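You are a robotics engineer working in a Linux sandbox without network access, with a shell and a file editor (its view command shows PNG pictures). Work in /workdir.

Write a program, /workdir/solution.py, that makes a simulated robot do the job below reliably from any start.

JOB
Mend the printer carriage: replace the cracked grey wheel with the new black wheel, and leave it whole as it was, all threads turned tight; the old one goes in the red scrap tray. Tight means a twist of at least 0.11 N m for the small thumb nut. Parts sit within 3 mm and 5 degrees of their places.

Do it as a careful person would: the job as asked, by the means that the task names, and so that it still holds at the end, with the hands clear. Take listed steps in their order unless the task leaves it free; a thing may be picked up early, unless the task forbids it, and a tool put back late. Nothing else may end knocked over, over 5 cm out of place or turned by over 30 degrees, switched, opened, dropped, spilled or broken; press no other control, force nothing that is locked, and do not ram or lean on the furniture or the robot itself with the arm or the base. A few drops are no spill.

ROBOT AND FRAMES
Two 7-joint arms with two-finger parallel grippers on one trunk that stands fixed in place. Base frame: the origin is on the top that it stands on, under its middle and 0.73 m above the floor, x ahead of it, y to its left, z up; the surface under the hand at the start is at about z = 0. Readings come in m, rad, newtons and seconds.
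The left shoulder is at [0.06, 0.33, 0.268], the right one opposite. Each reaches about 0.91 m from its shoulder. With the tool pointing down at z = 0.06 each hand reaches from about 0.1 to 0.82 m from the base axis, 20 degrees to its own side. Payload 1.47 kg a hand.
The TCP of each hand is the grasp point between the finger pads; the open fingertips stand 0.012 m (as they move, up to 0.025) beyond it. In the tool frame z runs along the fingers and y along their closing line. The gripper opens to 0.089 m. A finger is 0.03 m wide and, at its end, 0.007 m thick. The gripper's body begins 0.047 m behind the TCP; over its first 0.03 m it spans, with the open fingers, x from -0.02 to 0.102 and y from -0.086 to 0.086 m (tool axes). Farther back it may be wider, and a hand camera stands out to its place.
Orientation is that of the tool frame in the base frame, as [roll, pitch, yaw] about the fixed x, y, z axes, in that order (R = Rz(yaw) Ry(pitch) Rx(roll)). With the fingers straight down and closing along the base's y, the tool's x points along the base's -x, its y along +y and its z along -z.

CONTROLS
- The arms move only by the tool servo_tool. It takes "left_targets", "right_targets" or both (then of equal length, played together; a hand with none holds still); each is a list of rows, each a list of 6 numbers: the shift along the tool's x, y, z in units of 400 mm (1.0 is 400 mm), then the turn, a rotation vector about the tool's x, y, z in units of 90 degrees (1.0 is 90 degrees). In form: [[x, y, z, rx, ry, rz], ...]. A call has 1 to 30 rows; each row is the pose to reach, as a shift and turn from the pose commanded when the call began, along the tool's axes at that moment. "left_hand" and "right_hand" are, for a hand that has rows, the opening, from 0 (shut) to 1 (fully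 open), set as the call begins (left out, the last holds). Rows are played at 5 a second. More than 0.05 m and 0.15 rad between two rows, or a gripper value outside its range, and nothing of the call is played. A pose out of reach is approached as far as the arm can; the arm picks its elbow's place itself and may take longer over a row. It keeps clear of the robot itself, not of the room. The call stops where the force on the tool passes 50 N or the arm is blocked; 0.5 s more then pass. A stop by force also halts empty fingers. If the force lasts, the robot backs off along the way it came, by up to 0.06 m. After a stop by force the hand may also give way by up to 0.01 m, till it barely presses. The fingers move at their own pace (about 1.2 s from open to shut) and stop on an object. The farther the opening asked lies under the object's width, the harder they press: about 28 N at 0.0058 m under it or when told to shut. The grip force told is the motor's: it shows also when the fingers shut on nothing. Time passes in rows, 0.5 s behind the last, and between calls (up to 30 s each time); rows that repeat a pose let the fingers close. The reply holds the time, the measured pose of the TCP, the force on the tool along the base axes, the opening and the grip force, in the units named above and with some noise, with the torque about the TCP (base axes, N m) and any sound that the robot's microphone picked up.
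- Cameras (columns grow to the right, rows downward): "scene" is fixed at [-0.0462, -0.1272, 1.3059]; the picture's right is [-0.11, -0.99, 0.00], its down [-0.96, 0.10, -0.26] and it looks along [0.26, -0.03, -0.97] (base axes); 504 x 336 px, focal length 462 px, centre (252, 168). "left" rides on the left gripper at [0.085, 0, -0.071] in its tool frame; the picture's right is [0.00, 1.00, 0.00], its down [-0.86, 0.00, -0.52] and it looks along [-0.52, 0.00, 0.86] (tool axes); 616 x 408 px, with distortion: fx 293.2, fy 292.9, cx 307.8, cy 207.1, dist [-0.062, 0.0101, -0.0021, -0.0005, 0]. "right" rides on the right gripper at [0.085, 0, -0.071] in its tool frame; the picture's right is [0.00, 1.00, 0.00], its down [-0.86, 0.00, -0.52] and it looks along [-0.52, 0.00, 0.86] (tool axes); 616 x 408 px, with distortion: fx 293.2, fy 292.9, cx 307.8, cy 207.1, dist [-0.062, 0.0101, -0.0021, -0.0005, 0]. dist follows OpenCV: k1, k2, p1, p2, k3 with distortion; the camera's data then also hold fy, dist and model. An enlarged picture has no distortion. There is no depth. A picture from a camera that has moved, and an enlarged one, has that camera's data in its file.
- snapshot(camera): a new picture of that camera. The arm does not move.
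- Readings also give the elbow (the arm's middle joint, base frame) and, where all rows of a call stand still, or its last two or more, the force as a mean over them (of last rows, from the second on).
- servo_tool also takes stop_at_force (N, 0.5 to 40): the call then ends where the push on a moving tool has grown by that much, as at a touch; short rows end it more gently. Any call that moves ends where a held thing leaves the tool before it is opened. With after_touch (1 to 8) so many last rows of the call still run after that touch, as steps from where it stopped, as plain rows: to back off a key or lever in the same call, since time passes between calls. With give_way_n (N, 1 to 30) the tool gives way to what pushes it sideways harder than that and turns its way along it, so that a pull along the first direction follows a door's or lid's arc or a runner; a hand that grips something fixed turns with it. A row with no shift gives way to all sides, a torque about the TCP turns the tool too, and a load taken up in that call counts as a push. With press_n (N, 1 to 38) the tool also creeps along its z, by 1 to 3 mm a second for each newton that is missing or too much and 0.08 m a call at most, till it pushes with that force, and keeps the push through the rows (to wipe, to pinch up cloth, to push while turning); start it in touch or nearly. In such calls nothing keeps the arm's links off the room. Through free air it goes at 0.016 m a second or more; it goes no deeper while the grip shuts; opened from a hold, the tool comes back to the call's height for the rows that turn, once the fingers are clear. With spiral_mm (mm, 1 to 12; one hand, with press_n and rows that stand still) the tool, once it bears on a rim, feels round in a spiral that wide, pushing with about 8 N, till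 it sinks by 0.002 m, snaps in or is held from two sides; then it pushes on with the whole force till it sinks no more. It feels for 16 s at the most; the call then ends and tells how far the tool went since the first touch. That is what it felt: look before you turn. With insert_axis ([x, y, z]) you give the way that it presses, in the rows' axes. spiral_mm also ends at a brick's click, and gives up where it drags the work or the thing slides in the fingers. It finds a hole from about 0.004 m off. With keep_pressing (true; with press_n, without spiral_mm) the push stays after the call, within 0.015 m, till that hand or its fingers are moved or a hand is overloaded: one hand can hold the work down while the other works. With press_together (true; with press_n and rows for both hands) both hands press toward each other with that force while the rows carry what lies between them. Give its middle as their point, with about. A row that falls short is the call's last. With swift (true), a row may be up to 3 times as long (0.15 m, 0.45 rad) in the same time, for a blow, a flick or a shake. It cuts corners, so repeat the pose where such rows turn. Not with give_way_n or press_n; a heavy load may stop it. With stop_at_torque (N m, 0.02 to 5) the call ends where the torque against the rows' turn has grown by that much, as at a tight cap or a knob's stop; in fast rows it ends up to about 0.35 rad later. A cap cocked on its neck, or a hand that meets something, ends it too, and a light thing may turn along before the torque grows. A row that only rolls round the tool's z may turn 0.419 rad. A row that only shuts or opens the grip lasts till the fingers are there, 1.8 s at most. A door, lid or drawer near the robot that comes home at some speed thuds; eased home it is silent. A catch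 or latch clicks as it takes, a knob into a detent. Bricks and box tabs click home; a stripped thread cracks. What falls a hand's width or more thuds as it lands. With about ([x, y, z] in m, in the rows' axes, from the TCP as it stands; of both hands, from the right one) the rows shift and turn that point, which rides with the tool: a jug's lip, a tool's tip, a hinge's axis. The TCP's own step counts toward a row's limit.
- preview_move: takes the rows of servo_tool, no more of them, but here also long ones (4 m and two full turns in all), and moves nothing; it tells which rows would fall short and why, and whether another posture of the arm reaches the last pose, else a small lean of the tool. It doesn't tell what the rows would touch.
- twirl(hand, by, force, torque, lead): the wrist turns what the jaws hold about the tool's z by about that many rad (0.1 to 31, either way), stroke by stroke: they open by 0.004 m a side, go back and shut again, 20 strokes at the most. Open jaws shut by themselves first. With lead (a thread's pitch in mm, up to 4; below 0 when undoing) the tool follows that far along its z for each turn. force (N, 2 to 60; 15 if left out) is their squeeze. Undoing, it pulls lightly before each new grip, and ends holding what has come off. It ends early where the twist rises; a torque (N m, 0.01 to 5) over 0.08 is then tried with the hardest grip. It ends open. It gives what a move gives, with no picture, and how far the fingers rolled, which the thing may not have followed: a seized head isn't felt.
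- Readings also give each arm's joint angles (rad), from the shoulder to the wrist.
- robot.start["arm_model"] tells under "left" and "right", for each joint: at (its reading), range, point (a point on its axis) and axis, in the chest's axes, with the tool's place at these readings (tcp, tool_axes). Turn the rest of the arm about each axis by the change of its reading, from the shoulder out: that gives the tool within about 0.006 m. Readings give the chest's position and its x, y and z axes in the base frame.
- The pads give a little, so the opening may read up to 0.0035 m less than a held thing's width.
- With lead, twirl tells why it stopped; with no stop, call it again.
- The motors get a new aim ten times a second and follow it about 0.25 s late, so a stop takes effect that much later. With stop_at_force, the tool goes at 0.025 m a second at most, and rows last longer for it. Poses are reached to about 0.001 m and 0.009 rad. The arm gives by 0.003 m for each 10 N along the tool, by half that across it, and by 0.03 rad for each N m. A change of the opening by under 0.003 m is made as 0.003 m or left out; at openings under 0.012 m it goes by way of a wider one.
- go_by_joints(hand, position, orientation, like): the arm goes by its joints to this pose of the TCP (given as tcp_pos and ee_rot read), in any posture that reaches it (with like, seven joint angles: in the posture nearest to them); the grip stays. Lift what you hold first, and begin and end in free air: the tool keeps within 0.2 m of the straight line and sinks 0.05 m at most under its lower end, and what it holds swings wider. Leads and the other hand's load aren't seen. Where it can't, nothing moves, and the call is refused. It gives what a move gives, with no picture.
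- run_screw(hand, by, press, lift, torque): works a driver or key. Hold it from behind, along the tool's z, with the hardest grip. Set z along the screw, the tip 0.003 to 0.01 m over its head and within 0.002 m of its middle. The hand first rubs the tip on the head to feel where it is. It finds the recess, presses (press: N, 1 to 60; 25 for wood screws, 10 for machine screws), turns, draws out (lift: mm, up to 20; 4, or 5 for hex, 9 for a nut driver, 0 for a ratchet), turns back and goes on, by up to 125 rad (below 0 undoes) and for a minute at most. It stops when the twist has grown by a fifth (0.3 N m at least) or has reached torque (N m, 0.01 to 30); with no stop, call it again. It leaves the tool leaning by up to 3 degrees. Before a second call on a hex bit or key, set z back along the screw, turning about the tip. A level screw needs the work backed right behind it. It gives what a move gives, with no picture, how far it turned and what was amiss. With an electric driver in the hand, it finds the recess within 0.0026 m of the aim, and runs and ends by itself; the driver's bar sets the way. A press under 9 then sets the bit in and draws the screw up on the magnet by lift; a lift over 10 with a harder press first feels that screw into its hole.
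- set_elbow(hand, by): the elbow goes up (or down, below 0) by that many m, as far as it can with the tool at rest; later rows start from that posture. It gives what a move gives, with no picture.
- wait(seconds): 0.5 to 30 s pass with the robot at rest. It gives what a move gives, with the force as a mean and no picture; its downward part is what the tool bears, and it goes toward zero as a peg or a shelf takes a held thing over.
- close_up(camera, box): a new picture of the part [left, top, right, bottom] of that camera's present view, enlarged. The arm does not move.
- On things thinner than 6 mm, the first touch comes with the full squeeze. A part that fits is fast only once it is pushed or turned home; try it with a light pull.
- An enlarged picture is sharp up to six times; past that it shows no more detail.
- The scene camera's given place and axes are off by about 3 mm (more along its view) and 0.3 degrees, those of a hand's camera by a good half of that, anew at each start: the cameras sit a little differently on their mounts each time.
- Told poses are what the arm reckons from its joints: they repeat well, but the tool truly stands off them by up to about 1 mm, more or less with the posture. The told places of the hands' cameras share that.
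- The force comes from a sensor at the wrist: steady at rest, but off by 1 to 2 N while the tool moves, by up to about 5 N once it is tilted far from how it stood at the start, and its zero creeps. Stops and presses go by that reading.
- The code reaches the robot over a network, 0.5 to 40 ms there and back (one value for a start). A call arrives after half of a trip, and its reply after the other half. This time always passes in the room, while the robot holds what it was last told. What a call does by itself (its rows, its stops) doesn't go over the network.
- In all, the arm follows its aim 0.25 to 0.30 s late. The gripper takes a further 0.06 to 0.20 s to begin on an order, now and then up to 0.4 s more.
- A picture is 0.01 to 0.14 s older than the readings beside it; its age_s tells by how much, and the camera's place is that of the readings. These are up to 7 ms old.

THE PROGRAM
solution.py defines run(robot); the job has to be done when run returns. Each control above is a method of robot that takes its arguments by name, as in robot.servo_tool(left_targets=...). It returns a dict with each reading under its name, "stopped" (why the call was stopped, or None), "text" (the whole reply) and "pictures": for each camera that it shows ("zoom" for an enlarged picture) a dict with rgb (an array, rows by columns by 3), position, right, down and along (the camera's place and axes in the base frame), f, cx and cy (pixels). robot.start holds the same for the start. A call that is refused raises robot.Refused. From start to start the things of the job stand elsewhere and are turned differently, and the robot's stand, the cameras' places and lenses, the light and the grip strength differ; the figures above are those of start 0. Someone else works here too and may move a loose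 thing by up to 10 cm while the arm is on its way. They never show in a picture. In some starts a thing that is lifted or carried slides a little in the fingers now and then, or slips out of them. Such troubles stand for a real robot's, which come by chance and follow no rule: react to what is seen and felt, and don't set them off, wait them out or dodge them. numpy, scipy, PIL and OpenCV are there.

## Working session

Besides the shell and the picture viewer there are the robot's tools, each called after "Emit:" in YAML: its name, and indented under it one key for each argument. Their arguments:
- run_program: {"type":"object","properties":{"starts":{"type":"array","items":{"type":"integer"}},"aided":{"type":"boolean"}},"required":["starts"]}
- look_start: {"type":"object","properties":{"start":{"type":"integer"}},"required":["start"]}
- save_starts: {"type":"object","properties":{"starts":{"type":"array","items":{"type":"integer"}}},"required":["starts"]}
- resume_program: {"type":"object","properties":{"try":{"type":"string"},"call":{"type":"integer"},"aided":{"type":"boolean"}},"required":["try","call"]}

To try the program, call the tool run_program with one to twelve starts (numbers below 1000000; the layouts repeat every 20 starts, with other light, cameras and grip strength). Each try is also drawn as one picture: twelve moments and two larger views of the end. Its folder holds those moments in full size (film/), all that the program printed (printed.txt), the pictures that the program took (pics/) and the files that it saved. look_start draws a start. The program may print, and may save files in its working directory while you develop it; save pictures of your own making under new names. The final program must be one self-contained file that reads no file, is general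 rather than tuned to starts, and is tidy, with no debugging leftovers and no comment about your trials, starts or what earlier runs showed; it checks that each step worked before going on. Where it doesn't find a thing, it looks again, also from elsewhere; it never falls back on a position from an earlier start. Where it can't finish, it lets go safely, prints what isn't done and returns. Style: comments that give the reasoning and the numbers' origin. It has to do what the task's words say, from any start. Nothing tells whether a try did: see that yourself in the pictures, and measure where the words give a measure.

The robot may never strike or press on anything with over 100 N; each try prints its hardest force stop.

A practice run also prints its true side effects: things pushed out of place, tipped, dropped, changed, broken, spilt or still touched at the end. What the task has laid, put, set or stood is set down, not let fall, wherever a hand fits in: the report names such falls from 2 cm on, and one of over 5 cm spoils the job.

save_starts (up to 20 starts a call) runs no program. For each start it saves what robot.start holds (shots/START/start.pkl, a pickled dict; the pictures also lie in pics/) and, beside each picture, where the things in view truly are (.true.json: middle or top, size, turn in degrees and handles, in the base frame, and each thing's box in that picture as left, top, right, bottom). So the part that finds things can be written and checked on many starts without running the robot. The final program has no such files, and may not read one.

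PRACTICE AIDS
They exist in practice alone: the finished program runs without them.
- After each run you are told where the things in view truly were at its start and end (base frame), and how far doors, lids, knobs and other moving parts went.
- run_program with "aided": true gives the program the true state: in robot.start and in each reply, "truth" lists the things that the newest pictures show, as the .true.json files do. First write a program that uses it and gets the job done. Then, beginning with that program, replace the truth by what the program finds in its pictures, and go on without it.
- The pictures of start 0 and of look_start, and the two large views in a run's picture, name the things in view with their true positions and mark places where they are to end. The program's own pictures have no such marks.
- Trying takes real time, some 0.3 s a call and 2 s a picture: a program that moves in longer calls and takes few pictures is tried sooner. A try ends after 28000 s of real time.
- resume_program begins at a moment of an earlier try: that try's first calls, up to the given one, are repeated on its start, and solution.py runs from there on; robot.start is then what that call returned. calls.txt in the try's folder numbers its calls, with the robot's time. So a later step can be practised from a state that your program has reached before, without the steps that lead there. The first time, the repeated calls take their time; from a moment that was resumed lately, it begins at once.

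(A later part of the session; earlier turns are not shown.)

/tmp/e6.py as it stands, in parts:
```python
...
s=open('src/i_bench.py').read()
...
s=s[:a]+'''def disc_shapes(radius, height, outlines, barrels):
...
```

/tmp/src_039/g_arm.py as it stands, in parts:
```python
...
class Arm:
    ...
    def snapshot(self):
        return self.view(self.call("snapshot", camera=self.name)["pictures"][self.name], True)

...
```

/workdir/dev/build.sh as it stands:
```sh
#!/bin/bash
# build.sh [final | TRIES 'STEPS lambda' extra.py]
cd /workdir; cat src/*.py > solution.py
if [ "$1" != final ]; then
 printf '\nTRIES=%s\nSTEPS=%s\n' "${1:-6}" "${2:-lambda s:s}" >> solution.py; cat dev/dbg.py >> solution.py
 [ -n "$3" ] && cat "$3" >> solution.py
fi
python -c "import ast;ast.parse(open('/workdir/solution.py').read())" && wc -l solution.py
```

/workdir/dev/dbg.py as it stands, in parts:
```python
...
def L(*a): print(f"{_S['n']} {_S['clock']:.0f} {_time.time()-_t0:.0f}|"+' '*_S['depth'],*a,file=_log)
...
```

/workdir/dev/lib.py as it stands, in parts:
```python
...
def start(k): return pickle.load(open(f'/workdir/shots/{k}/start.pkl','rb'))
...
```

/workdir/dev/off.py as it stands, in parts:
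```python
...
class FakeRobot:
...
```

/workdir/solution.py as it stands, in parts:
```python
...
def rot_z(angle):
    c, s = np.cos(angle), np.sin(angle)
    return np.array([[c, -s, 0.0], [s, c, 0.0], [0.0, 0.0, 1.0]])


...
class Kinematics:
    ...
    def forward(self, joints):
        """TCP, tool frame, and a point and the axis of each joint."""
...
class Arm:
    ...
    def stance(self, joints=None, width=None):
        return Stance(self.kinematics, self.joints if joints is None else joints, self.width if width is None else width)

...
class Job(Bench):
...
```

```bash
cd /workdir && sed -n 1112,1268p solution.py; grep -o '"name": "leaflet"[^}]*' shots/2/pics/000_scene.true.json
```

```text
    def stance(self, joints=None, width=None):
        return Stance(self.kinematics, self.joints if joints is None else joints, self.width if width is None else width)

    def gap(self, joints, other, width=None, skip=()):
        stance = self.stance(joints, width)
        return min(self.room.gap(stance, skip), stance.gap_to_arm(other))

    def clear_poses(self, poses, width, skip=(), rise=0.045):
        """The tool poses that are clear, also up to `rise` farther back, with the other arm at rest; roomy and near ones first."""
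        found, other = [], self.other.stance(self.other.rest_joints)
        for position, frame in poses:
            if any(np.linalg.norm(position - p) < 0.02 and frame[:, 2] @ f[:, 2] > np.cos(0.12) for p, f in self.barred):
                continue
            joints, gap = None, 0.02
            for back in np.linspace(0, rise, int(np.ceil(rise / 0.045)) + 1):
                joints = self.kinematics.inverse(position - back * frame[:, 2], frame, joints)
                gap = -1 if joints is None or abs(joints[6]) > ROLL_LIMIT else min(gap, self.gap(joints, other, width, skip))
                if gap < LEAST_GAP:
                    break
            else:
                found.append((gap - 0.001 * abs(joints[6] - self.joints[6]) - 0.0005 * abs(joints[6]), (position, frame)))
        return [pose for _, pose in sorted(found, key=lambda item: -item[0])]

    def path_gap(self, poses, joints, other, width, skip=()):
        least = np.inf
        for position, frame in poses:
            ahead = self.kinematics.inverse(position, frame, joints)
            if ahead is None or abs(ahead[6] - joints[6]) > 1.0 or abs(ahead[6]) > max(3.0, abs(joints[6]) + 0.02):
                return -1.0
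            joints, least = ahead, min(least, self.gap(ahead, other, width, skip))
            if least < 0:
                break
        return least

    def way_to(self, position, frame, width, skip):
        """Up, across and down: at the lowest level that keeps 0.012 m clear, else the clearest way, else None."""
        (here, facing), other, best = self.aim, self.other.stance(), (0.001, None)
        goal = self.kinematics.inverse(position, frame, self.joints)
        if goal is None or self.gap(goal, other, width, skip) < 0.001:
            return None
        # A way that begins or ends in a tight spot can't be asked to be any clearer than that.
        enough = min(0.012, *(self.gap(joints, other, width, skip) - 0.001 for joints in (self.joints, goal)))
        far = np.linalg.norm((position - here)[:2]) > 0.02
        low = max(here[2], position[2], CARRY_Z if far else 0.0)
        levels = [low] + [z for z in (0.2, 0.26, 0.34) if z > low + 0.01]
        # A detour leads round the mast and the arm's own column; a slant leads out from under a shoulder.
        kinds = (False, 0.0), (True, 0.0), (False, 0.04), (False, 0.09)
        for (detour, slant), level, long_way in itertools.product(kinds, levels, (False, True)):
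            top, to_top = (at(end + slant * toward_middle(end), level) for end in (here, position))
            stops = [(here, facing), (top, facing), (to_top, frame), (position, frame)]
            if detour:
                stops.insert(2, (at((OPEN_MIDDLE[0], (here[1] + position[1]) / 2), level), facing))
            legs = [line(*a, *b, 0.035, long_way and b[1] is not a[1]) for a, b in zip(stops, stops[1:])
                    if np.linalg.norm(a[0] - b[0]) > 0.002 or a[1] is not b[1]]
            gap = self.path_gap(sum(legs, []), self.joints, other, width, skip)
            if gap > best[0]:
                best = (gap, legs)
                if gap >= enough:
                    break
        return best[1]

    def travel(self, goals, width=None, skip=()):
        """Goes to the first of the tool poses that has a clear way. Tells whether there was one."""
        width = None if self.load else width
        for position, frame in goals:
            if self.position[2] > 0.3 and np.linalg.norm((position - self.position)[:2]) > 0.15:
                # Over long ways the servo lets the elbow stray, so come in by the joints.
                over = self.kinematics.inverse(at(position, HIGH_Z), frame)
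                self.jump([] if over is None else [[over]])
            legs = self.way_to(position, frame, max(self.width, width or 0), skip)
            if legs is None:
                continue
            for leg in legs:
                careful = {"stop_at_force": 8} if leg[-1][0][2] < 0.12 else {}
                if self.follow(leg, width, **careful):
                    raise Stuck(f"the {self.name} hand met something on its way")
            return True
        return False

    def hover(self, xy, z, yaws=ALL_ROUND):
        """Goes where its camera looks down on a place: right over it if there is room, else beside it or higher."""
        def goals():
            for level, beside in itertools.product((z, (z + HIGH_Z) / 2, HIGH_Z), (0.0, 0.08, -0.05)):
                poses = [(at(xy, level) - beside * frame[:, 0], frame) for frame in map(tool_frame, yaws)]
                yield from self.clear_poses(poses, FULL_OPEN, rise=0.0)[:2]

        return self.travel(goals(), FULL_OPEN)

    def jump(self, ways):
        """Goes by the joints along the clearest of the ways (lists of joint angles). Tells whether it got there."""
        other = self.other.stance()
        now = self.gap(self.joints, other)

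        def clearance(way):
            gaps = np.array([self.gap(a + (b - a) * k, other) for a, b in zip([self.joints, *way], way)
                             for k in np.linspace(0, 1, int(np.abs(b - a).max() / 0.08) + 2)[1:]])
            # The elbow may have strayed close to the mast; a way out of there only has to get no tighter.
            leaving = np.logical_and.accumulate((now - 0.001 < gaps) & (gaps < 0.002))
            return gaps[min(leaving.sum(), len(gaps) - 1):].min()

        gaps = [min(clearance(way), 0.03) for way in ways]
        if max(gaps, default=0) < 0.002:
            return False
        for joints in ways[int(np.argmax(gaps))]:
            position, frame = self.kinematics.forward(joints)[:2]
            try:
                stopped = self.call("go_by_joints", hand=self.name, position=position.tolist(), like=joints.tolist(),
                                    orientation=Rotation.from_matrix(frame).as_euler("xyz").tolist())["stopped"]
            except Stuck:  # close to the other arm, the robot's own planner may find no way
                return False
            self.aimed(position, frame, stopped)
            if stopped:
                raise Stuck(f"the {self.name} arm met something on its way")
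        return True

    def stops_above(self, joints):
        """Lists of postures that may lie between a low posture and the rest posture."""
        position, frame = self.kinematics.forward(joints)[:2]
        lifted = [self.kinematics.inverse(at(position, z) - back * frame[:, 2], frame, joints)
                  for z in (0.2, 0.33) for back in (0.0, 0.06) if z > position[2]]
        lifted = [[j] for j in lifted if j is not None and abs(j[6] - joints[6]) < 1.0]
        middle = self.kinematics.inverse(at((0.33, 0.2 * self.side), HIGH_Z + 0.05), tool_frame(self.side * np.pi / 2))
        return lifted + [[]] + [stops + [middle] for stops in lifted + [[]]]

    def rest(self):
        """Goes to its own side, high up: by the joints, if need be after a first leg by rows. Tells whether it is there."""
        def jump():
            return self.jump([stops + [self.rest_joints] for stops in self.stops_above(self.joints)])

        if np.abs(self.joints - self.rest_joints).max() < 0.15 or jump():
            return True
        here, frame = self.aim
        aside = [at(here + k * (self.kinematics.forward(self.rest_joints)[0] - here), z) for k in (0.6, 0.3, 0) for z in (0.29, 0.22)]
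        return any(self.travel([(position, frame)]) and jump() for position in aside)


def toward_middle(position):
    """The level direction to the open middle; it fades within 0.1 m of there."""
    way = OPEN_MIDDLE - at(position, 0)
    return way / max(np.linalg.norm(way), 0.1)


def swing(a, b):
    """The shortest turn from one direction to another."""
    axis = np.cross(a, b)
    return axis * np.arctan2(np.linalg.norm(axis), a @ b) / max(np.linalg.norm(axis), 1e-9)


def line(position, frame, to_position, to_frame, step, long_way=False):
    """Poses along a straight move, `step` m and 0.13 rad apart at most; `long_way` rolls the other way round."""
    lean = swing(frame[:, 2], to_frame[:, 2])
    roll = yaw_of((rot(lean) @ frame).T @ to_frame)
    if long_way:
        roll -= np.copysign(2 * np.pi, roll)
    count = max(np.linalg.norm(to_position - position) / step, np.hypot(np.linalg.norm(lean), roll) / 0.13, 1)
    return [(position + (to_position - position) * k, rot(lean * k) @ frame @ rot_z(roll * k))
            for k in np.linspace(0, 1, int(np.ceil(count)) + 1)[1:]]
"name": "leaflet", "centre": [0.369, -0.258, 0.133], "size": [0.42, 0.193, 0.265], "yaw": 176.0, "tilt": 0, "foot_top_z": [0.0, 0.265], "box": [0, 34, 202, 276]
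```

```bash
cd /workdir && cat > /tmp/t5.py <<'E'
exec(open('/workdir/dev/off.py').read())
import re
j=Job(FakeRobot(2)); arm=j.arms[1]
u,v=np.meshgrid(np.linspace(-.21,.21,60),np.linspace(0,1,40))
sheet=np.stack([u,-0.0965+0.155*v,0.265*v],-1).reshape(-1,3)@rot_z(np.radians(176)).T+[0.368,-0.259,0]
print('top corners',sheet[-60].round(3),sheet[-1].round(3),'shoulder',arm.kinematics.forward(arm.rest_joints)[2][1])
for run in sys.argv[1:]:
    rows=[]
    for l in open(f'/workdir/runs/{run}/log.txt'):
        m=re.match(r'(\d+) (\d+) \d+\|\s*# (\w+) r .* P ([-\d.,]+) .*\|J (.*)',l)
        if not m: continue
        q=np.array([float(x) for x in m[5].split(',')]); s=arm.stance(q,0.04); g=cdist(s.centres,sheet).min(1)-s.radii
        rows.append((int(m[1]),int(m[2]),m[3],m[4],q,g[s.column:s.trunk].min(),g[s.trunk:].min(),int(np.argmin(g))-s.column))
    print(run,len(rows),'min trunk',min(r[5] for r in rows).round(3),'min limb',min(r[6] for r in rows).round(3))
    last=-99
    for r in sorted(sorted(rows,key=lambda r:min(r[5],r[6]))[:40],key=lambda r:r[0]):
        if r[0]-last>6: print('  ',r[0],r[1],r[2],r[3],r[4].round(2),round(r[5],3),round(r[6],3),r[7])
        last=r[0]
E
python /tmp/t5.py 036_start102 034_start62 033_start62; sed -n 112,156p solution.py
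```

```text
top corners [ 0.573 -0.332  0.265] [ 0.154 -0.303  0.265] shoulder [ 0.06  -0.33   0.268]
036_start102 485 min trunk 0.006 min limb 0.107
   2 2 se 328.6,-213.5,359.8 [ 1.2  -0.75 -0.5   2.2  -0.33  1.63 -2.34] 0.006 0.245 0
   22 23 se 330.2,-490.1,359.6 [-0.52 -0.55 -0.01  2.17 -0.01  1.52  1.04] 0.013 0.277 2
   73 88 go 329.2,-490.0,359.8 [-0.53 -0.55 -0.01  2.17 -0.    1.52  1.04] 0.013 0.277 2
   124 171 go 329.3,-490.1,360.6 [-0.54 -0.55 -0.    2.17  0.    1.52  1.03] 0.012 0.276 2
   138 198 se 553.5,-20.4,104.6 [ 0.97  0.56 -0.49  1.72  0.32  0.94  2.59] 0.014 0.198 3
   178 292 se 582.8,-61.4,105.2 [-0.1   0.65  0.71  1.68 -0.48  1.   -2.58] 0.025 0.142 5
   202 368 se 479.8,80.6,62.8 [ 0.22  0.71  0.67  1.7  -0.54  0.92 -2.25] 0.022 0.123 4
   246 470 se 418.2,79.7,27.8 [ 0.27  0.65  0.64  1.91 -0.55  0.77 -1.92] 0.025 0.139 4
   269 507 se 335.4,142.5,30.7 [ 0.83  0.54  0.23  1.93 -0.19  0.68  1.7 ] 0.022 0.189 3
   337 598 se 336.0,143.8,33.0 [ 0.81  0.55  0.25  1.92 -0.19  0.7   1.69] 0.022 0.186 3
   415 741 se 479.9,80.6,32.3 [ 0.46  0.68  0.36  1.72 -0.31  0.79 -0.6 ] 0.024 0.142 4
   507 944 go 329.9,-490.2,359.9 [-0.54 -0.55  0.    2.16  0.01  1.52  1.03] 0.012 0.276 2
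   577 1119 go 330.0,-490.4,360.4 [-0.53 -0.55 -0.01  2.17 -0.    1.52  1.04] 0.013 0.277 2
   600 1156 se 271.0,6.5,169.5 [ 0.92 -0.17  0.09  2.4   0.02  0.91  2.05] 0.024 0.219 0
034_start62 46 min trunk -0.02 min limb 0.15
   2 2 se 535.2,-310.9,360.0 [ 1.75 -0.42 -1.41  1.65 -0.41  1.56 -2.78] -0.02 0.231 0
   22 23 se 330.5,-490.1,360.1 [-0.53 -0.54 -0.01  2.16 -0.    1.53  1.04] 0.013 0.276 2
   50 52 se 535.4,-14.4,169.5 [ 0.53  0.39  0.07  1.7  -0.03  1.05  1.65] 0.041 0.198 4
033_start62 496 min trunk -0.021 min limb 0.097
   2 2 se 536.3,-311.0,360.3 [ 1.76 -0.41 -1.42  1.65 -0.41  1.56 -2.79] -0.021 0.23 0
   22 23 se 329.9,-489.2,360.0 [-0.52 -0.55 -0.01  2.17 -0.01  1.52  1.04] 0.013 0.277 2
   36 30 se 329.9,-40.1,360.9 [-0.41 -0.55  0.91  1.92  0.43  1.58  2.  ] 0.02 0.285 2
   73 85 go 330.9,-489.9,360.1 [-0.53 -0.55 -0.    2.16  0.    1.52  1.04] 0.013 0.277 2
   132 179 go 330.5,-489.6,359.7 [-0.53 -0.55 -0.    2.16 -0.    1.52  1.04] 0.013 0.277 2
   146 205 se 556.6,-20.0,105.0 [ 0.96  0.57 -0.48  1.7   0.32  0.96  2.58] 0.014 0.196 3
   223 396 se 524.4,-63.0,104.8 [-0.31  0.57  0.94  1.92 -0.56  0.94 -2.58] 0.018 0.137 5
   344 600 se 378.0,125.2,28.5 [ 0.79  0.57  0.19  1.88 -0.15  0.7   1.86] 0.022 0.182 3
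   561 1037 go 329.2,-489.8,359.9 [-0.53 -0.55 -0.01  2.17 -0.    1.52  1.04] 0.013 0.277 2
   600 1128 go 329.3,-489.8,359.9 [-0.54 -0.55  0.    2.17 -0.    1.52  1.04] 0.012 0.276 2
   627 1168 go 329.8,-490.6,359.9 [-0.53 -0.55 -0.01  2.16  0.    1.53  1.03] 0.013 0.277 2
    def __init__(self, start, name):
        model, chest = start["arm_model"][name], np.array(start["chest position"])
        self.zero = np.array(model["at"])
        self.limits = np.array(model["range"])
        self.points = np.array(model["point"]) + chest
        self.axes = np.array(model["axis"]) / np.linalg.norm(model["axis"], axis=1)[:, None]
        self.tcp = np.array(model["tcp"]) + chest
        self.frame = np.array(model["tool_axes"]).T
        self.foot = self.points[0, :2]
        self.sense = np.sign(self.axes[0, 2])  # the left arm's joints 1, 3, 5 and 7 count the other way round
        self.roll_sense = np.sign(self.axes[6] @ self.frame[:, 2])

    def forward(self, joints):
        """TCP, tool frame, and a point and the axis of each joint."""
        turns = rot(self.axes * (np.asarray(joints) - self.zero)[:, None])
        frame, shift, points, axes = np.eye(3), np.zeros(3), [], []
        for turn, point, axis in zip(turns, self.points, self.axes):
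            points.append(frame @ point + shift)
            axes.append(frame @ axis)
            shift = shift + frame @ (point - turn @ point)
            frame = frame @ turn
        return frame @ self.tcp + shift, frame @ self.frame, np.array(points), np.array(axes)

    def upright(self, position):
        """A first guess with the elbow up and the arm's plane through the position."""
        reach = position[:2] - self.foot
        return np.array([self.sense * np.arctan2(reach[1], reach[0]), -0.1, 0.0, 2.0, 0.0, 1.3, 0.0])

    def inverse(self, position, frame, seed=None):
        """Joints near the seed that reach the pose, or None. Joint 7 only rolls the tool, so it is set last."""
        joints = np.array(self.upright(position) if seed is None else seed, float)
        low, high = self.limits.T + [[0.06], [-0.06]]
        for _ in range(40):
            tcp, now, points, axes = self.forward(joints)
            lever = 0.3  # m that weigh as much as 1 rad
            error = np.r_[position - tcp, lever * np.cross(now[:, 2], frame[:, 2])]
            if np.abs(error).max() < 2e-4 and now[:, 2] @ frame[:, 2] > 0:
                roll = np.arctan2(np.cross(now[:, 0], frame[:, 0]) @ axes[6], now[:, 0] @ frame[:, 0])
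                joints[6] = wrap(joints[6] + roll)
                return joints
            across = axes - np.outer(axes @ now[:, 2], now[:, 2])
            jacobian = np.vstack([np.cross(axes, tcp - points).T, lever * across.T])[:, :6]
            step = jacobian.T @ np.linalg.solve(jacobian @ jacobian.T + 1e-4 * np.eye(6), error)
            joints[:6] = np.clip(joints[:6] + step / max(1.0, np.abs(step).max() / 0.4), low[:6], high[:6])
        return None
```

```bash
cd /workdir && cat > /tmp/leaf.py <<'E'

_call2=Arm.call; _LF={'last':None,'k':0}
def call(self,control,**k):
    r=_call2(self,control,**k)
    if control in('servo_tool','go_by_joints') and self.name=='right':
        if _LF['last'] is None:
            t=[x for x in self.robot.start['truth'] if x['name']=='leaflet' and abs(x['yaw'])>160]
            _LF['last']=t[0] if t else False
        q=r['right_joint angles']; _LF['k']+=1
        if _LF['last'] and (abs(q[0])>0.9 or q[1]>0.75 or _LF['k']%12==0 or _LF.get('hot')):
            _LF['hot']=abs(q[0])>0.9 or q[1]>0.75
            s=self.robot.snapshot(camera='scene'); t=[x for x in s.get('truth',[]) if x['name']=='leaflet' and abs(x['yaw'])>150]
            if t and (np.abs(np.subtract(t[0]['centre'],_LF['last']['centre'])).max()>0.0015):
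                L('!! LEAFLET',t[0]['centre'],t[0]['yaw'],np.round(q,2)); _LF['last']=t[0]
            elif not t: L('leaflet unseen')
    return r
Arm.call=call
E
dev/build.sh 9 'lambda s:s' /tmp/leaf.py
```

```text
2475 solution.py
```

Emit:
run_program:
  starts: [222,221,242,262,282]
  aided: true

```text
start 222: the program ran to its end; ended at 1224 s after 671 calls; force stops 0; side effects: none; picture: runs/040_start222/film.png
truly, at the start (base frame, m): print head middle [0.552, -0.031, 0.044], turned 169.0 degrees; black wheel middle [0.396, -0.046, 0.005], turned 87.0 degrees; black wheel middle [0.573, -0.068, 0.059], turned 169.0 degrees; black wheel middle [0.518, -0.057, 0.059], turned 169.0 degrees; back plate middle [0.55, -0.041, 0.07], turned 169.0 degrees; small thumb nut middle [0.554, -0.02, 0.084], turned 169.0 degrees; small thumb nut middle [0.573, -0.068, 0.084], turned 169.0 degrees; small thumb nut middle [0.518, -0.057, 0.084], turned 169.0 degrees; cracked grey wheel middle [0.554, -0.02, 0.059], turned 169.0 degrees; red scrap tray top [0.272, 0.004, 0.004], turned -1.0 degrees; leaflet middle [0.367, -0.259, 0.133], turned 176.0 degrees; red scrap tray middle [0.272, 0.004, 0.012], turned -1.0 degrees; corner post middle [0.795, 0.06, 0.035], turned -180.0 degrees; resin bishop middle [0.77, -0.145, 0.028], turned 90.0 degrees; corner post middle [0.795, -0.005, 0.035], turned -180.0 degrees
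truly, at the end (base frame, m): print head middle [0.551, -0.031, 0.044], turned 169.0 degrees; black wheel middle [0.553, -0.02, 0.059], turned 64.0 degrees; black wheel middle [0.573, -0.068, 0.059], turned 169.0 degrees; black wheel middle [0.518, -0.057, 0.059], turned 169.0 degrees; back plate middle [0.55, -0.041, 0.07], turned 169.0 degrees; small thumb nut middle [0.553, -0.02, 0.084], turned 42.0 degrees; small thumb nut middle [0.573, -0.068, 0.084], turned -83.0 degrees; small thumb nut middle [0.518, -0.057, 0.084], turned -66.0 degrees; cracked grey wheel middle [0.272, 0.005, 0.009], turned -114.0 degrees; red scrap tray top [0.272, 0.004, 0.004], turned -1.0 degrees; leaflet middle [0.367, -0.259, 0.133], turned 176.0 degrees
truly, parts that move: brown flat box left side turns from 90 (shut) to 0 (open) degrees: 0 at the start, 0 to 0 on the way, 0 at the end; brown flat box left back ear turns from 90 (shut) to 0 (open) degrees: 0 at the start, 0 to 0 on the way, 0 at the end; brown flat box left front ear turns from 90 (shut) to 0 (open) degrees: -0 at the start, -0 to -0 on the way, -0 at the end; brown flat box left lid wing turns from 90 (shut) to 0 (open) degrees: 0 at the start, 0 to 0 on the way, 0 at the end
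The new wheel is on, the nuts are tight, and the old wheel is in the tray.
calls 612 clock 1223.5 real 4210

start 221: the program ran to its end; ended at 1252 s after 638 calls; force stops 0; side effects: none; picture: runs/040_start221/film.png
truly, at the start (base frame, m): print head middle [0.21, -0.011, 0.044], turned -49.0 degrees; black wheel middle [0.333, -0.068, 0.005], turned 130.0 degrees; black wheel middle [0.216, 0.031, 0.059], turned -49.0 degrees; black wheel middle [0.253, -0.011, 0.059], turned -49.0 degrees; back plate middle [0.218, -0.004, 0.07], turned -49.0 degrees; small thumb nut middle [0.202, -0.018, 0.084], turned -49.0 degrees; small thumb nut middle [0.216, 0.031, 0.084], turned -49.0 degrees; small thumb nut middle [0.253, -0.011, 0.084], turned -49.0 degrees; cracked grey wheel middle [0.202, -0.018, 0.059], turned -49.0 degrees; red scrap tray top [0.336, -0.215, 0.004], turned 67.0 degrees; leaflet middle [0.559, -0.177, 0.133], turned -91.0 degrees; resin bishop middle [0.445, 0.27, 0.028], turned 180.0 degrees; red scrap tray middle [0.336, -0.215, 0.012], turned 67.0 degrees; resin pawn middle [0.37, 0.27, 0.022], turned 180.0 degrees; corner post middle [0.305, 0.295, 0.035], turned -90.0 degrees; resin rook middle [0.425, 0.345, 0.025], turned 180.0 degrees
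truly, at the end (base frame, m): print head middle [0.203, -0.011, 0.044], turned -58.0 degrees; black wheel middle [0.195, -0.017, 0.059], turned 136.0 degrees; black wheel middle [0.216, 0.03, 0.059], turned -58.0 degrees; black wheel middle [0.246, -0.018, 0.059], turned -57.0 degrees; back plate middle [0.212, -0.005, 0.07], turned -58.0 degrees; small thumb nut middle [0.194, -0.017, 0.084], turned 117.0 degrees; small thumb nut middle [0.216, 0.03, 0.084], turned 48.0 degrees; small thumb nut middle [0.245, -0.017, 0.084], turned 68.0 degrees; cracked grey wheel middle [0.336, -0.216, 0.009], turned -49.0 degrees; red scrap tray top [0.336, -0.215, 0.004], turned 67.0 degrees; corner post middle [0.305, 0.36, 0.035], turned 0.0 degrees; mold base middle [0.37, 0.53, 0.049], turned -90.0 degrees; top frame middle [0.23, 0.53, 0.016], turned -90.0 degrees; corner post middle [0.24, 0.36, 0.035], turned 90.0 degrees; brown flat box left side middle [0.283, -0.588, 0.002], turned to 0.0 degrees (shut 90.0, open 0.0); brown flat box left back ear middle [0.395, -0.588, 0.002], turned to 0.0 degrees (shut 90.0, open 0.0)
truly, parts that move: brown flat box left back ear turns from 90 (shut) to 0 (open) degrees: 0 at the start, 0 to 0 on the way, 0 at the end; brown flat box left lid wing turns from 90 (shut) to 0 (open) degrees: 0 at the start, 0 to 0 on the way, 0 at the end; brown flat box left side turns from 90 (shut) to 0 (open) degrees: 0 at the start, 0 to 0 on the way, 0 at the end; brown flat box left front ear turns from 90 (shut) to 0 (open) degrees: -0 at the start, -0 to -0 on the way, -0 at the end; brown flat box back wall turns from 90 (shut) to 0 (open) degrees: -0 at the start, -0 to -0 on the way, -0 at the end
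Mishap: the fingers didn't shut on the thumb nut 1.
The new wheel is on, the nuts are tight, and the old wheel is in the tray.
calls 638 clock 1251.8 real 3782

start 242: the program ran to its end; ended at 1309 s after 812 calls; force stops 0; side effects: none; picture: runs/040_start242/film.png
truly, at the start (base frame, m): print head middle [0.552, -0.031, 0.044], turned 169.0 degrees; black wheel middle [0.396, -0.046, 0.005], turned 87.0 degrees; black wheel middle [0.573, -0.068, 0.059], turned 169.0 degrees; black wheel middle [0.518, -0.057, 0.059], turned 169.0 degrees; back plate middle [0.55, -0.041, 0.07], turned 169.0 degrees; small thumb nut middle [0.554, -0.02, 0.084], turned 169.0 degrees; small thumb nut middle [0.573, -0.068, 0.084], turned 169.0 degrees; small thumb nut middle [0.518, -0.057, 0.084], turned 169.0 degrees; cracked grey wheel middle [0.554, -0.02, 0.059], turned 169.0 degrees; red scrap tray top [0.272, 0.004, 0.004], turned -1.0 degrees; leaflet middle [0.365, -0.261, 0.133], turned 176.0 degrees; red scrap tray middle [0.272, 0.004, 0.012], turned -1.0 degrees
truly, at the end (base frame, m): print head middle [0.551, -0.029, 0.044], turned 169.0 degrees; black wheel middle [0.553, -0.018, 0.059], turned 57.0 degrees; black wheel middle [0.572, -0.066, 0.059], turned 169.0 degrees; black wheel middle [0.518, -0.055, 0.059], turned 169.0 degrees; back plate middle [0.549, -0.039, 0.07], turned 169.0 degrees; small thumb nut middle [0.553, -0.018, 0.084], turned 140.0 degrees; small thumb nut middle [0.572, -0.066, 0.084], turned -166.0 degrees; small thumb nut middle [0.517, -0.055, 0.084], turned -134.0 degrees; cracked grey wheel middle [0.271, 0.002, 0.009], turned -106.0 degrees; red scrap tray top [0.272, 0.004, 0.004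], turned -1.0 degrees; leaflet middle [0.386, -0.309, 0.133], turned -174.0 degrees
truly, parts that move: brown flat box left side turns from 90 (shut) to 0 (open) degrees: 0 at the start, 0 to 0 on the way, 0 at the end; brown flat box left back ear turns from 90 (shut) to 0 (open) degrees: 0 at the start, 0 to 0 on the way, 0 at the end; brown flat box left front ear turns from 90 (shut) to 0 (open) degrees: -0 at the start, -0 to -0 on the way, -0 at the end
Mishap: the thumb nut 2 slipped out of the fingers.
Mishap: the fingers didn't shut on the black wheel.
Mishap: the thumb nut 3 isn't down on its seat.
The new wheel is on, the nuts are tight, and the old wheel is in the tray.
calls 705 clock 1309.3 real 4627

start 262: the program ran to its end; ended at 1142 s after 666 calls; force stops 0; side effects: none; picture: runs/040_start262/film.png
truly, at the start (base frame, m): print head middle [0.552, -0.031, 0.044], turned 169.0 degrees; black wheel middle [0.396, -0.046, 0.005], turned 87.0 degrees; black wheel middle [0.573, -0.068, 0.059], turned 169.0 degrees; black wheel middle [0.518, -0.057, 0.059], turned 169.0 degrees; back plate middle [0.55, -0.041, 0.07], turned 169.0 degrees; small thumb nut middle [0.554, -0.02, 0.084], turned 169.0 degrees; small thumb nut middle [0.573, -0.068, 0.084], turned 169.0 degrees; small thumb nut middle [0.518, -0.057, 0.084], turned 169.0 degrees; cracked grey wheel middle [0.554, -0.02, 0.059], turned 169.0 degrees; red scrap tray top [0.272, 0.004, 0.004], turned -1.0 degrees; leaflet middle [0.371, -0.256, 0.133], turned 177.0 degrees; red scrap tray middle [0.272, 0.004, 0.012], turned -1.0 degrees; resin bishop middle [0.77, -0.145, 0.028], turned 90.0 degrees; resin pawn middle [0.77, -0.07, 0.022],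 turned 90.0 degrees
truly, at the end (base frame, m): print head middle [0.551, -0.029, 0.044], turned 168.0 degrees; black wheel middle [0.553, -0.018, 0.059], turned 66.0 degrees; black wheel middle [0.572, -0.066, 0.059], turned 168.0 degrees; black wheel middle [0.517, -0.055, 0.059], turned 168.0 degrees; back plate middle [0.549, -0.04, 0.07], turned 168.0 degrees; small thumb nut middle [0.553, -0.018, 0.084], turned 115.0 degrees; small thumb nut middle [0.572, -0.066, 0.084], turned 117.0 degrees; small thumb nut middle [0.517, -0.054, 0.084], turned 109.0 degrees; cracked grey wheel middle [0.273, 0.006, 0.009], turned -117.0 degrees; red scrap tray top [0.272, 0.004, 0.004], turned -1.0 degrees; leaflet middle [0.371, -0.256, 0.133], turned 177.0 degrees
truly, parts that move: brown flat box left side turns from 90 (shut) to 0 (open) degrees: 0 at the start, 0 to 0 on the way, 0 at the end; brown flat box left back ear turns from 90 (shut) to 0 (open) degrees: 0 at the start, 0 to 0 on the way, 0 at the end; brown flat box left front ear turns from 90 (shut) to 0 (open) degrees: -0 at the start, -0 to -0 on the way, -0 at the end; brown flat box left lid wing turns from 90 (shut) to 0 (open) degrees: 0 at the start, 0 to 0 on the way, 0 at the end
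The new wheel is on, the nuts are tight, and the old wheel is in the tray.
calls 601 clock 1142.5 real 3243

start 282: the simulator could not run this start; take another
```

```bash
cd /workdir && grep -n "LEAFLET\|leaflet unseen" runs/040_start242/log.txt | head; N=$(grep -m1 LEAFLET runs/040_start242/log.txt | cut -d' ' -f1); awk -v n=$N '$1>=n-22 && $1<=n+10' runs/040_start242/log.txt | grep -E "# |LEAF|> " | sed -E 's/ F [-0-9.,]+ T [-0-9.]+ w [0-9.]+//; s/ +/ /g' | cut -c1-170
```

```text
246:129 181 547|    leaflet unseen
488:273 520 1627|    !! LEAFLET [0.377, -0.276, 0.133] 178.0 [-1.   -0.16  1.68  2.57  0.3   0.58 -1.26]
495:275 522 1631|   !! LEAFLET [0.384, -0.292, 0.133] -179.0 [-1.31 -0.27  2.04  2.57  0.53  0.5  -1.43]
507:280 532 1640|     !! LEAFLET [0.385, -0.3, 0.133] -177.0 [-1.46 -0.83  1.72  1.81  0.86  1.31  0.91]
509:281 534 1642|     !! LEAFLET [0.385, -0.307, 0.133] -175.0 [-1.64 -0.99  1.74  1.58  0.98  1.43  1.66]
574:308 568 1693|     !! LEAFLET [0.385, -0.309, 0.133] -174.0 [-1.7  -0.82  2.    1.68  0.8   1.19 -0.18]
578:310 571 1696|    leaflet unseen
580:311 572 1697|   leaflet unseen
583:312 574 1700|    leaflet unseen
588:315 578 1708|    leaflet unseen
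251 452 1398| # se r hand=0.225 n=18 P 516.3,-61.4,106.5 -158 |J -0.39,0.62,1.06,1.93,-0.66,0.98,-2.54
252 456 1404| # se r hand=0.315 n=18 P 516.1,-61.4,106.2 -119 |J 0.44,0.35,0.10,1.97,-0.04,0.83,2.64
253 461 1432| # se r hand=0.225 n=18 P 516.7,-61.3,107.5 -158 |J -0.40,0.62,1.06,1.93,-0.66,0.99,-2.55
254 466 1437| # se r hand=0.315 n=18 P 516.0,-61.2,106.2 -119 |J 0.42,0.34,0.12,1.97,-0.05,0.83,2.65
255 470 1468| # se r hand=0.225 n=18 P 516.6,-61.6,107.4 -158 |J -0.39,0.61,1.04,1.94,-0.64,0.97,-2.56
256 475 1473| # se r hand=0.315 n=18 P 515.6,-61.0,107.2 -119 |J 0.41,0.34,0.13,1.97,-0.06,0.83,2.66
257 479 1500| # se r hand=0.225 n=18 P 516.3,-61.5,108.5 -158 |J -0.39,0.61,1.05,1.93,-0.64,0.98,-2.56
258 484 1505| # se r hand=0.315 n=18 P 516.1,-61.6,108.3 -119 |J 0.45,0.34,0.09,1.96,-0.04,0.84,2.64
259 488 1528| # se r hand=0.225 n=18 P 516.7,-61.2,109.9 -158 |J -0.39,0.61,1.05,1.93,-0.64,0.99,-2.56
260 493 1535| # se r hand=0.315 n=18 P 516.0,-61.5,108.8 -119 |J 0.43,0.34,0.11,1.97,-0.05,0.84,2.65
261 497 1557| # se r hand=0.225 n=18 P 516.6,-60.9,110.5 -158 |J -0.38,0.59,1.04,1.93,-0.62,0.98,-2.57
262 501 1562| # se r hand=0.315 n=15 P 515.9,-61.1,110.2 -42 |J 0.27,0.35,0.29,1.96,-0.14,0.85,1.37
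263 505 1594| # se r hand=0.225 n=15 P 516.0,-61.4,110.0 -158 |J -0.37,0.59,1.03,1.93,-0.62,0.98,-2.57
264 506 1599| # se r n=1 P 515.7,-61.2,111.6 -158 |J -0.37,0.59,1.03,1.93,-0.61,0.98,-2.57
265 507 1604| # se r n=3 P 515.8,-61.2,111.5 -158 |J -0.37,0.59,1.03,1.93,-0.61,0.98,-2.57
265 507 1604| > grab thumb nut 3 [ 0.5158 -0.0612 0.0835 0. 0. 0. ]
266 508 1608| # se r hand=0.18 n=1 P 515.8,-61.2,111.5 -158 |J -0.37,0.59,1.03,1.93,-0.61,0.98,-2.57
266 508 1608| > draw_off 0.0000
267 509 1612| # se r n=2 P 515.7,-61.4,114.7 -158 |J -0.38,0.58,1.04,1.93,-0.61,0.99,-2.58
268 510 1613| # se r n=3 P 515.6,-61.3,114.7 -158 |J -0.38,0.58,1.04,1.93,-0.61,0.99,-2.58
269 511 1614| # se r n=2 P 515.9,-61.3,121.7 -158 |J -0.39,0.57,1.05,1.92,-0.59,1.00,-2.58
270 512 1615| # se r n=3 P 515.9,-61.2,121.7 -158 |J -0.39,0.57,1.05,1.92,-0.59,1.00,-2.58
271 512 1616| # se r n=1 P 515.9,-61.3,145.3 -158 |J -0.42,0.55,1.10,1.90,-0.57,1.05,-2.60
271 512 1616| > park 
272 517 1622| # se r n=15 P 360.2,-99.8,145.3 97 |J -0.49,-0.41,1.11,2.48,0.48,0.92,-1.41
273 520 1627| # se r force=8 n=3 P 359.9,-100.8,62.7 97 the right upper arm leant on something, up to 10 N |J -1.00,-0.16,1.68,2.57,0.30,0.58,-1.26
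273 520 1627| !! LEAFLET [0.377, -0.276, 0.133] 178.0 [-1. -0.16 1.68 2.57 0.3 0.58 -1.26]
273 520 1627| > see_in_hand 
275 522 1630| # se r force=6 n=2 P 360.1,-100.3,30.8 97 the right upper arm leant on something, up to 8 N |J -1.31,-0.27,2.04,2.57,0.53,0.50,-1.43
275 522 1631| !! LEAFLET [0.384, -0.292, 0.133] -179.0 [-1.31 -0.27 2.04 2.57 0.53 0.5 -1.43]
275 522 1631| > lower 0.0040 0.0000
276 524 1633| # se r force=4.0 n=14 P 360.1,-100.5,27.4 97 stopped in row 5 (right hand): the force on the tool changed by as much as was asked; the commanded pose now li
277 525 1634| # se r hand=0.382 n=1 P 360.1,-100.5,27.3 97 |J -1.34,-0.28,2.06,2.57,0.55,0.50,-1.44
278 526 1635| # se r n=2 P 359.9,-100.6,67.1 97 |J -0.88,-0.15,1.56,2.57,0.27,0.58,-1.24
278 526 1635| > take_off back plate
278 526 1635| > lift_off back plate
278 526 1635| > find back plate
278 526 1635| > approach carriage . 0.0290
278 526 1635| ~ travel right <4> 0.0290
279 528 1637| # se r hand=0.326 n=3 P 359.5,-100.6,170.5 97 |J -0.43,-0.46,1.02,2.44,0.47,1.00,-1.42
280 532 1640| # se r hand=0.326 n=20 P 504.8,-32.1,169.5 -50 |J -1.46,-0.83,1.72,1.81,0.86,1.31,0.91
280 532 1640| !! LEAFLET [0.385, -0.3, 0.133] -177.0 [-1.46 -0.83 1.72 1.81 0.86 1.31 0.91]
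281 534 1642| # se r hand=0.326 n=6 P 547.6,-11.7,169.1 -94 |J -1.64,-0.99,1.74,1.58,0.98,1.43,1.66
281 534 1642| !! LEAFLET [0.385, -0.307, 0.133] -175.0 [-1.64 -0.99 1.74 1.58 0.98 1.43 1.66]
281 534 1642| > see carriage [ 0.5469 -0.0204 -0.0001 0. 0. 3.0672]
282 534 1643| > come_down [ 0.5442 -0.0354 0.0919] <yaw -92 z [ 0. 0. -1.]> carriage 0.0450
283 536 1644| # se r n=1 P 544.0,-35.4,169.9 -92 |J -1.61,-0.96,1.71,1.66,0.97,1.40,1.58
```

```bash
cd /workdir && grep -l "leant" runs/0[34]*/log.txt | while read f; do echo "$f $(grep -c leant $f) $(grep -o 'the [a-z ]* leant on [a-z ]*, up to [0-9]* N' $f | sort | uniq -c | sort -rn | head -2 | tr '\n' ';')"; done; grep -l set_elbow runs/*/solution.py | head -3; cat > /tmp/t6.py <<'E'
import re,glob,numpy as np
for f in sorted(glob.glob('/workdir/runs/03[56]_*/log.txt')+glob.glob('/workdir/runs/040_*/log.txt')):
    R=[]
    for l in open(f):
        m=re.match(r'(\d+) (\d+) \d+\|\s*# (\w+) (\w) .* P ([-\d.,]+) .*\|J (.*)',l)
        if m: R.append((int(m[1]),m[4],[float(x) for x in m[5].split(',')],np.array([float(x) for x in m[6].split(',')])))
    if not R: continue
    q=np.array([r[3] for r in R]); i=np.argmax(np.abs(q[:,2])*(np.arange(len(q))>4))
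    print(f.split('/')[3],len(q),'|j3|>1.0',(np.abs(q[:,2])>1).sum(),'>1.5',(np.abs(q[:,2])>1.5).sum(),'j4>2.5',(q[:,3]>2.5).sum(),'worst',R[i][0],R[i][1],np.round(R[i][2]).astype(int),q[i])
E
python /tmp/t6.py; sed -n 948,992p solution.py; sed -n 1024,1092p solution.py
```

```text
runs/040_start242/log.txt 2       1 the right upper arm leant on something, up to 8 N;      1 the right upper arm leant on something, up to 10 N;
035_start81 298 |j3|>1.0 9 >1.5 0 j4>2.5 146 worst 81 r [270  37 200] [ 0.14  1.06  1.34  1.4  -0.43  2.06  0.86]
035_start84 594 |j3|>1.0 12 >1.5 3 j4>2.5 457 worst 424 r [176 -16  28] [-0.4  -0.11  1.68  2.73  0.27  0.41  1.81]
035_start85 507 |j3|>1.0 0 >1.5 0 j4>2.5 406 worst 19 l [330  40 360] [-0.42 -0.55  0.92  1.92  0.43  1.58  1.99]
035_start86 560 |j3|>1.0 9 >1.5 6 j4>2.5 391 worst 594 r [ 271 -111   44] [-0.27 -0.78  1.77  2.81 -0.03  0.49 -1.2 ]
035_start88 521 |j3|>1.0 0 >1.5 0 j4>2.5 79 worst 19 l [331  40 360] [-0.41 -0.54  0.92  1.92  0.42  1.57  2.  ]
035_start90 523 |j3|>1.0 5 >1.5 0 j4>2.5 419 worst 397 r [ 321 -340   28] [ 0.96 -0.45 -1.23  2.93 -0.88  0.55 -2.06]
035_start92 536 |j3|>1.0 84 >1.5 78 j4>2.5 123 worst 265 r [377 -89 300] [-1.93  0.32  2.66  2.12 -0.15  1.31  1.51]
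035_start93 554 |j3|>1.0 135 >1.5 101 j4>2.5 130 worst 548 l [302 -73 106] [-1.5  -0.21  2.52  2.21  0.18  0.77 -2.64]
035_start94 540 |j3|>1.0 0 >1.5 0 j4>2.5 409 worst 71 r [259 -38 210] [ 2.16 -0.77 -1.    2.42 -0.66  1.27 -2.02]
035_start95 563 |j3|>1.0 8 >1.5 2 j4>2.5 51 worst 580 r [ 309 -289  370] [-2.7   0.97  2.51  2.45  0.33  1.48  1.63]
035_start96 534 |j3|>1.0 0 >1.5 0 j4>2.5 440 worst 36 r [330 -40 360] [-0.42 -0.55  0.92  1.92  0.43  1.58  2.  ]
035_start99 540 |j3|>1.0 9 >1.5 7 j4>2.5 445 worst 342 r [ 388 -160   29] [-1.51 -0.37  2.07  2.47  0.38  0.69  2.33]
036_start100 559 |j3|>1.0 33 >1.5 6 j4>2.5 385 worst 363 r [ 392 -187   30] [ 1.82 -1.63 -1.59  2.64 -1.7   1.47 -2.61]
036_start101 491 |j3|>1.0 19 >1.5 0 j4>2.5 306 worst 525 l [258 -69 200] [ 0.33  1.16  1.39  1.2  -0.54  2.19  0.84]
036_start102 518 |j3|>1.0 11 >1.5 0 j4>2.5 6 worst 74 l [564  24 200] [-0.79  1.21  1.5   1.83 -0.51  0.89  2.05]
036_start103 511 |j3|>1.0 31 >1.5 0 j4>2.5 310 worst 260 r [ 351 -107   92] [-0.57 -0.3   1.26  2.58  0.44  0.71  0.68]
036_start104 538 |j3|>1.0 0 >1.5 0 j4>2.5 410 worst 19 l [330  40 360] [-0.42 -0.55  0.92  1.92  0.43  1.58  1.99]
036_start107 519 |j3|>1.0 17 >1.5 0 j4>2.5 77 worst 83 r [264 -31 330] [-0.12  0.7   1.4   1.46 -0.12  2.19  0.81]
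036_start109 542 |j3|>1.0 44 >1.5 28 j4>2.5 107 worst 59 r [331   5  56] [-1.22 -0.34  2.13  2.37  0.5   0.65  1.75]
036_start111 553 |j3|>1.0 9 >1.5 2 j4>2.5 79 worst 97 l [288  52 331] [-0.63  0.91  1.74  1.75 -0.09  1.86  1.32]
036_start116 574 |j3|>1.0 6 >1.5 3 j4>2.5 457 worst 612 r [257  36  45] [-0.95 -0.4   1.87  2.68  2.08  0.93  0.63]
036_start117 522 |j3|>1.0 51 >1.5 6 j4>2.5 329 worst 290 r [218  76  28] [-0.87 -0.54  2.1   2.33  0.79  0.68 -0.41]
036_start118 564 |j3|>1.0 0 >1.5 0 j4>2.5 141 worst 19 l [329  40 360] [-0.42 -0.56  0.92  1.92  0.43  1.58  1.99]
036_start81 511 |j3|>1.0 26 >1.5 0 j4>2.5 322 worst 520 l [280 -68 200] [ 0.3   1.15  1.34  1.17 -0.5   2.17  0.85]
040_start221 540 |j3|>1.0 49 >1.5 7 j4>2.5 322 worst 278 r [278 205  31] [-1.18 -0.93  2.17  1.71  0.89  1.02  1.71]
040_start222 528 |j3|>1.0 25 >1.5 1 j4>2.5 6 worst 513 l [547  32 200] [-0.86  1.2   1.52  1.92 -0.53  0.84  2.08]
040_start242 591 |j3|>1.0 85 >1.5 45 j4>2.5 12 worst 310 r [545 -19  82] [-1.74 -0.87  2.07  1.71  0.85  1.1  -0.2 ]
040_start262 511 |j3|>1.0 8 >1.5 1 j4>2.5 5 worst 74 l [563  25 201] [-0.79  1.3   1.55  1.82 -0.63  0.94  2.13]
OPEN_MIDDLE = np.array([0.31, 0.0, 0.0])  # halfway between the robot and the leaflets, and between the arms


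class Stuck(Exception):
    """A step can't be done as planned."""


class Cramped(Stuck):
    """A hand has no room for a move. Nothing was touched, but the same move would fail again."""


class Arm:
    def __init__(self, robot, name, readings):
        self.robot, self.name, self.readings = robot, name, readings  # both arms share the readings
        self.kinematics = Kinematics(robot.start, name)
        self.side = 1 if name == "left" else -1
        self.rest_joints = self.kinematics.inverse(at((0.33, 0.49 * self.side), HIGH_Z), tool_frame(self.side * np.pi / 2))
        self.other = self.room = None
        self.load = self.grasp = None  # the thing it holds, and that thing's origin and axes in the tool frame
        self.span = 0.0                # how wide that thing is between the jaws
        self.barred = []               # tool poses that seemed clear, but to which there was no way
        self.mount_error, self.table_z, self.calibrated = np.zeros(6), 0.0, False
        self.lens = View(robot.start["pictures"][name], self.position, self.frame, ())
        self.aim = self.position, self.frame  # the commanded pose, which rows count from

    position = property(lambda self: np.array(self.readings[self.name + "_tcp_pos"], float))
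    frame = property(lambda self: Rotation.from_euler("xyz", self.readings[self.name + "_ee_rot"]).as_matrix())
    joints = property(lambda self: np.array(self.readings[self.name + "_joint angles"], float))
    width = property(lambda self: float(self.readings[self.name + "_width"]))
    doubt = property(lambda self: 0.0 if self.calibrated else MOUNT_DOUBT)

    def call(self, control, **arguments):
        try:
            reply = getattr(self.robot, control)(**arguments)
        except self.robot.Refused as refusal:
            raise Stuck(f"the robot refused a move: {refusal}") from None
        self.readings.update(reply)
        return reply

    def aimed(self, position, frame, stopped):
        """Keeps track of the commanded pose.

        The joints move in steps, which scatter the tool by 0.3 mm round its aim; making up for each reading would
        double that. So a reading only pulls the reckoned aim a little, unless it is far off or the call was stopped.
        """
    # ---- plain moves

    def rows(self, steps, width=None, **options):
        """Plays rows of (shift in m, turn in rad), in the tool's axes. Tells whether the call was stopped."""
        options[self.name + "_targets"] = (np.array(steps, float) / ([0.4] * 3 + [np.pi / 2] * 3)).tolist()
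        if width is not None:
            options[self.name + "_hand"] = float(np.clip(width / FULL_OPEN, 0, 1))
        stopped, (position, frame) = bool(self.call("servo_tool", **options)["stopped"]), self.aim
        if np.any(steps):
            self.aimed(position + frame @ steps[-1][:3], frame @ rot(steps[-1][3:]), stopped)
        # A held thing keeps the jaws within 0.0035 m of its width; empty jaws go on to the opening asked.
        if self.load and self.width < self.span - 0.0045:
            thing, self.load = self.load, None
            thing.last_seen = self.position[:2]
            raise Stuck(f"the {thing.name} slipped out of the fingers")
        return stopped

    def grip(self, width):
        self.rows([np.zeros(6)], width)

    def bearing(self):
        """The upward force on the tool, as a mean at rest."""
        self.rows([np.zeros(6)] * 3)
        return self.readings.get(self.name + "_mean force", self.readings[self.name + "_wrist_force"])[2]

    def follow(self, poses, width=None, **options):
        """Plays poses as rows, twenty to a call so that no call turns the tool by half a turn."""
        for first in range(0, len(poses), 20):
            position, frame = self.aim
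            steps = [np.r_[(p - position) @ frame, Rotation.from_matrix(frame.T @ f).as_rotvec()]
                     for p, f in poses[first:first + 20]]
            if self.rows(steps, width, **options):
                return True
        return False

    def move(self, position, frame=None, width=None, step=0.03, **options):
        """A short straight move that has to go through."""
        frame = self.aim[1] if frame is None else frame
        if self.follow(line(*self.aim, position, frame, step), width, **options):
            raise Stuck(f"the {self.name} hand met something")

    def shift(self, by, **options):
        self.move(self.aim[0] + by, **options)

    def settle(self, position, frame, width=None, **options):
        """Goes to a pose, and again if it is off by more than the joints' steps account for."""
        for _ in range(3):
            self.move(position, frame, width, **options)
            off, turn = np.linalg.norm(self.position - position), np.abs(self.frame - frame).max()
            if off < 0.0008 and turn < 0.009:
                return
        if off > 0.003 or turn > 0.05:  # to keep clear of itself, the robot stops short without calling it a stop
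            self.barred.append((position, frame))
            raise Cramped(f"the {self.name} hand falls short of its aim")

    def feel_down(self, depth, force=4.0):
        """Goes down till it touches, and tells whether it did. At 6 mm a second, the late stop adds about 5 N."""
        here, frame = self.aim
        return self.follow(line(here, frame, here - depth * UP, frame, 0.0012), stop_at_force=force)

    def feel_in(self):
        """Works the load onto a stud that it bears on, from up to 0.003 m off. Tells how low the load got."""
        self.rows([np.zeros(6)] * 3, press_n=8, spiral_mm=3)
        height, self.aim = self.load_pose()[2], (self.position, self.frame)
        self.shift(0.0003 * max(self.bearing(), 0) * UP)  # the arm gives that much for each newton that it still pushes with
        return height

    def roll(self, angle, width=None, sink=0.0, lead=0.0, step=0.4, **options):
        """Sets the jaws, gives them 0.6 s, and rolls; the tool goes down by `sink` first, and then by `lead` a rad."""
```

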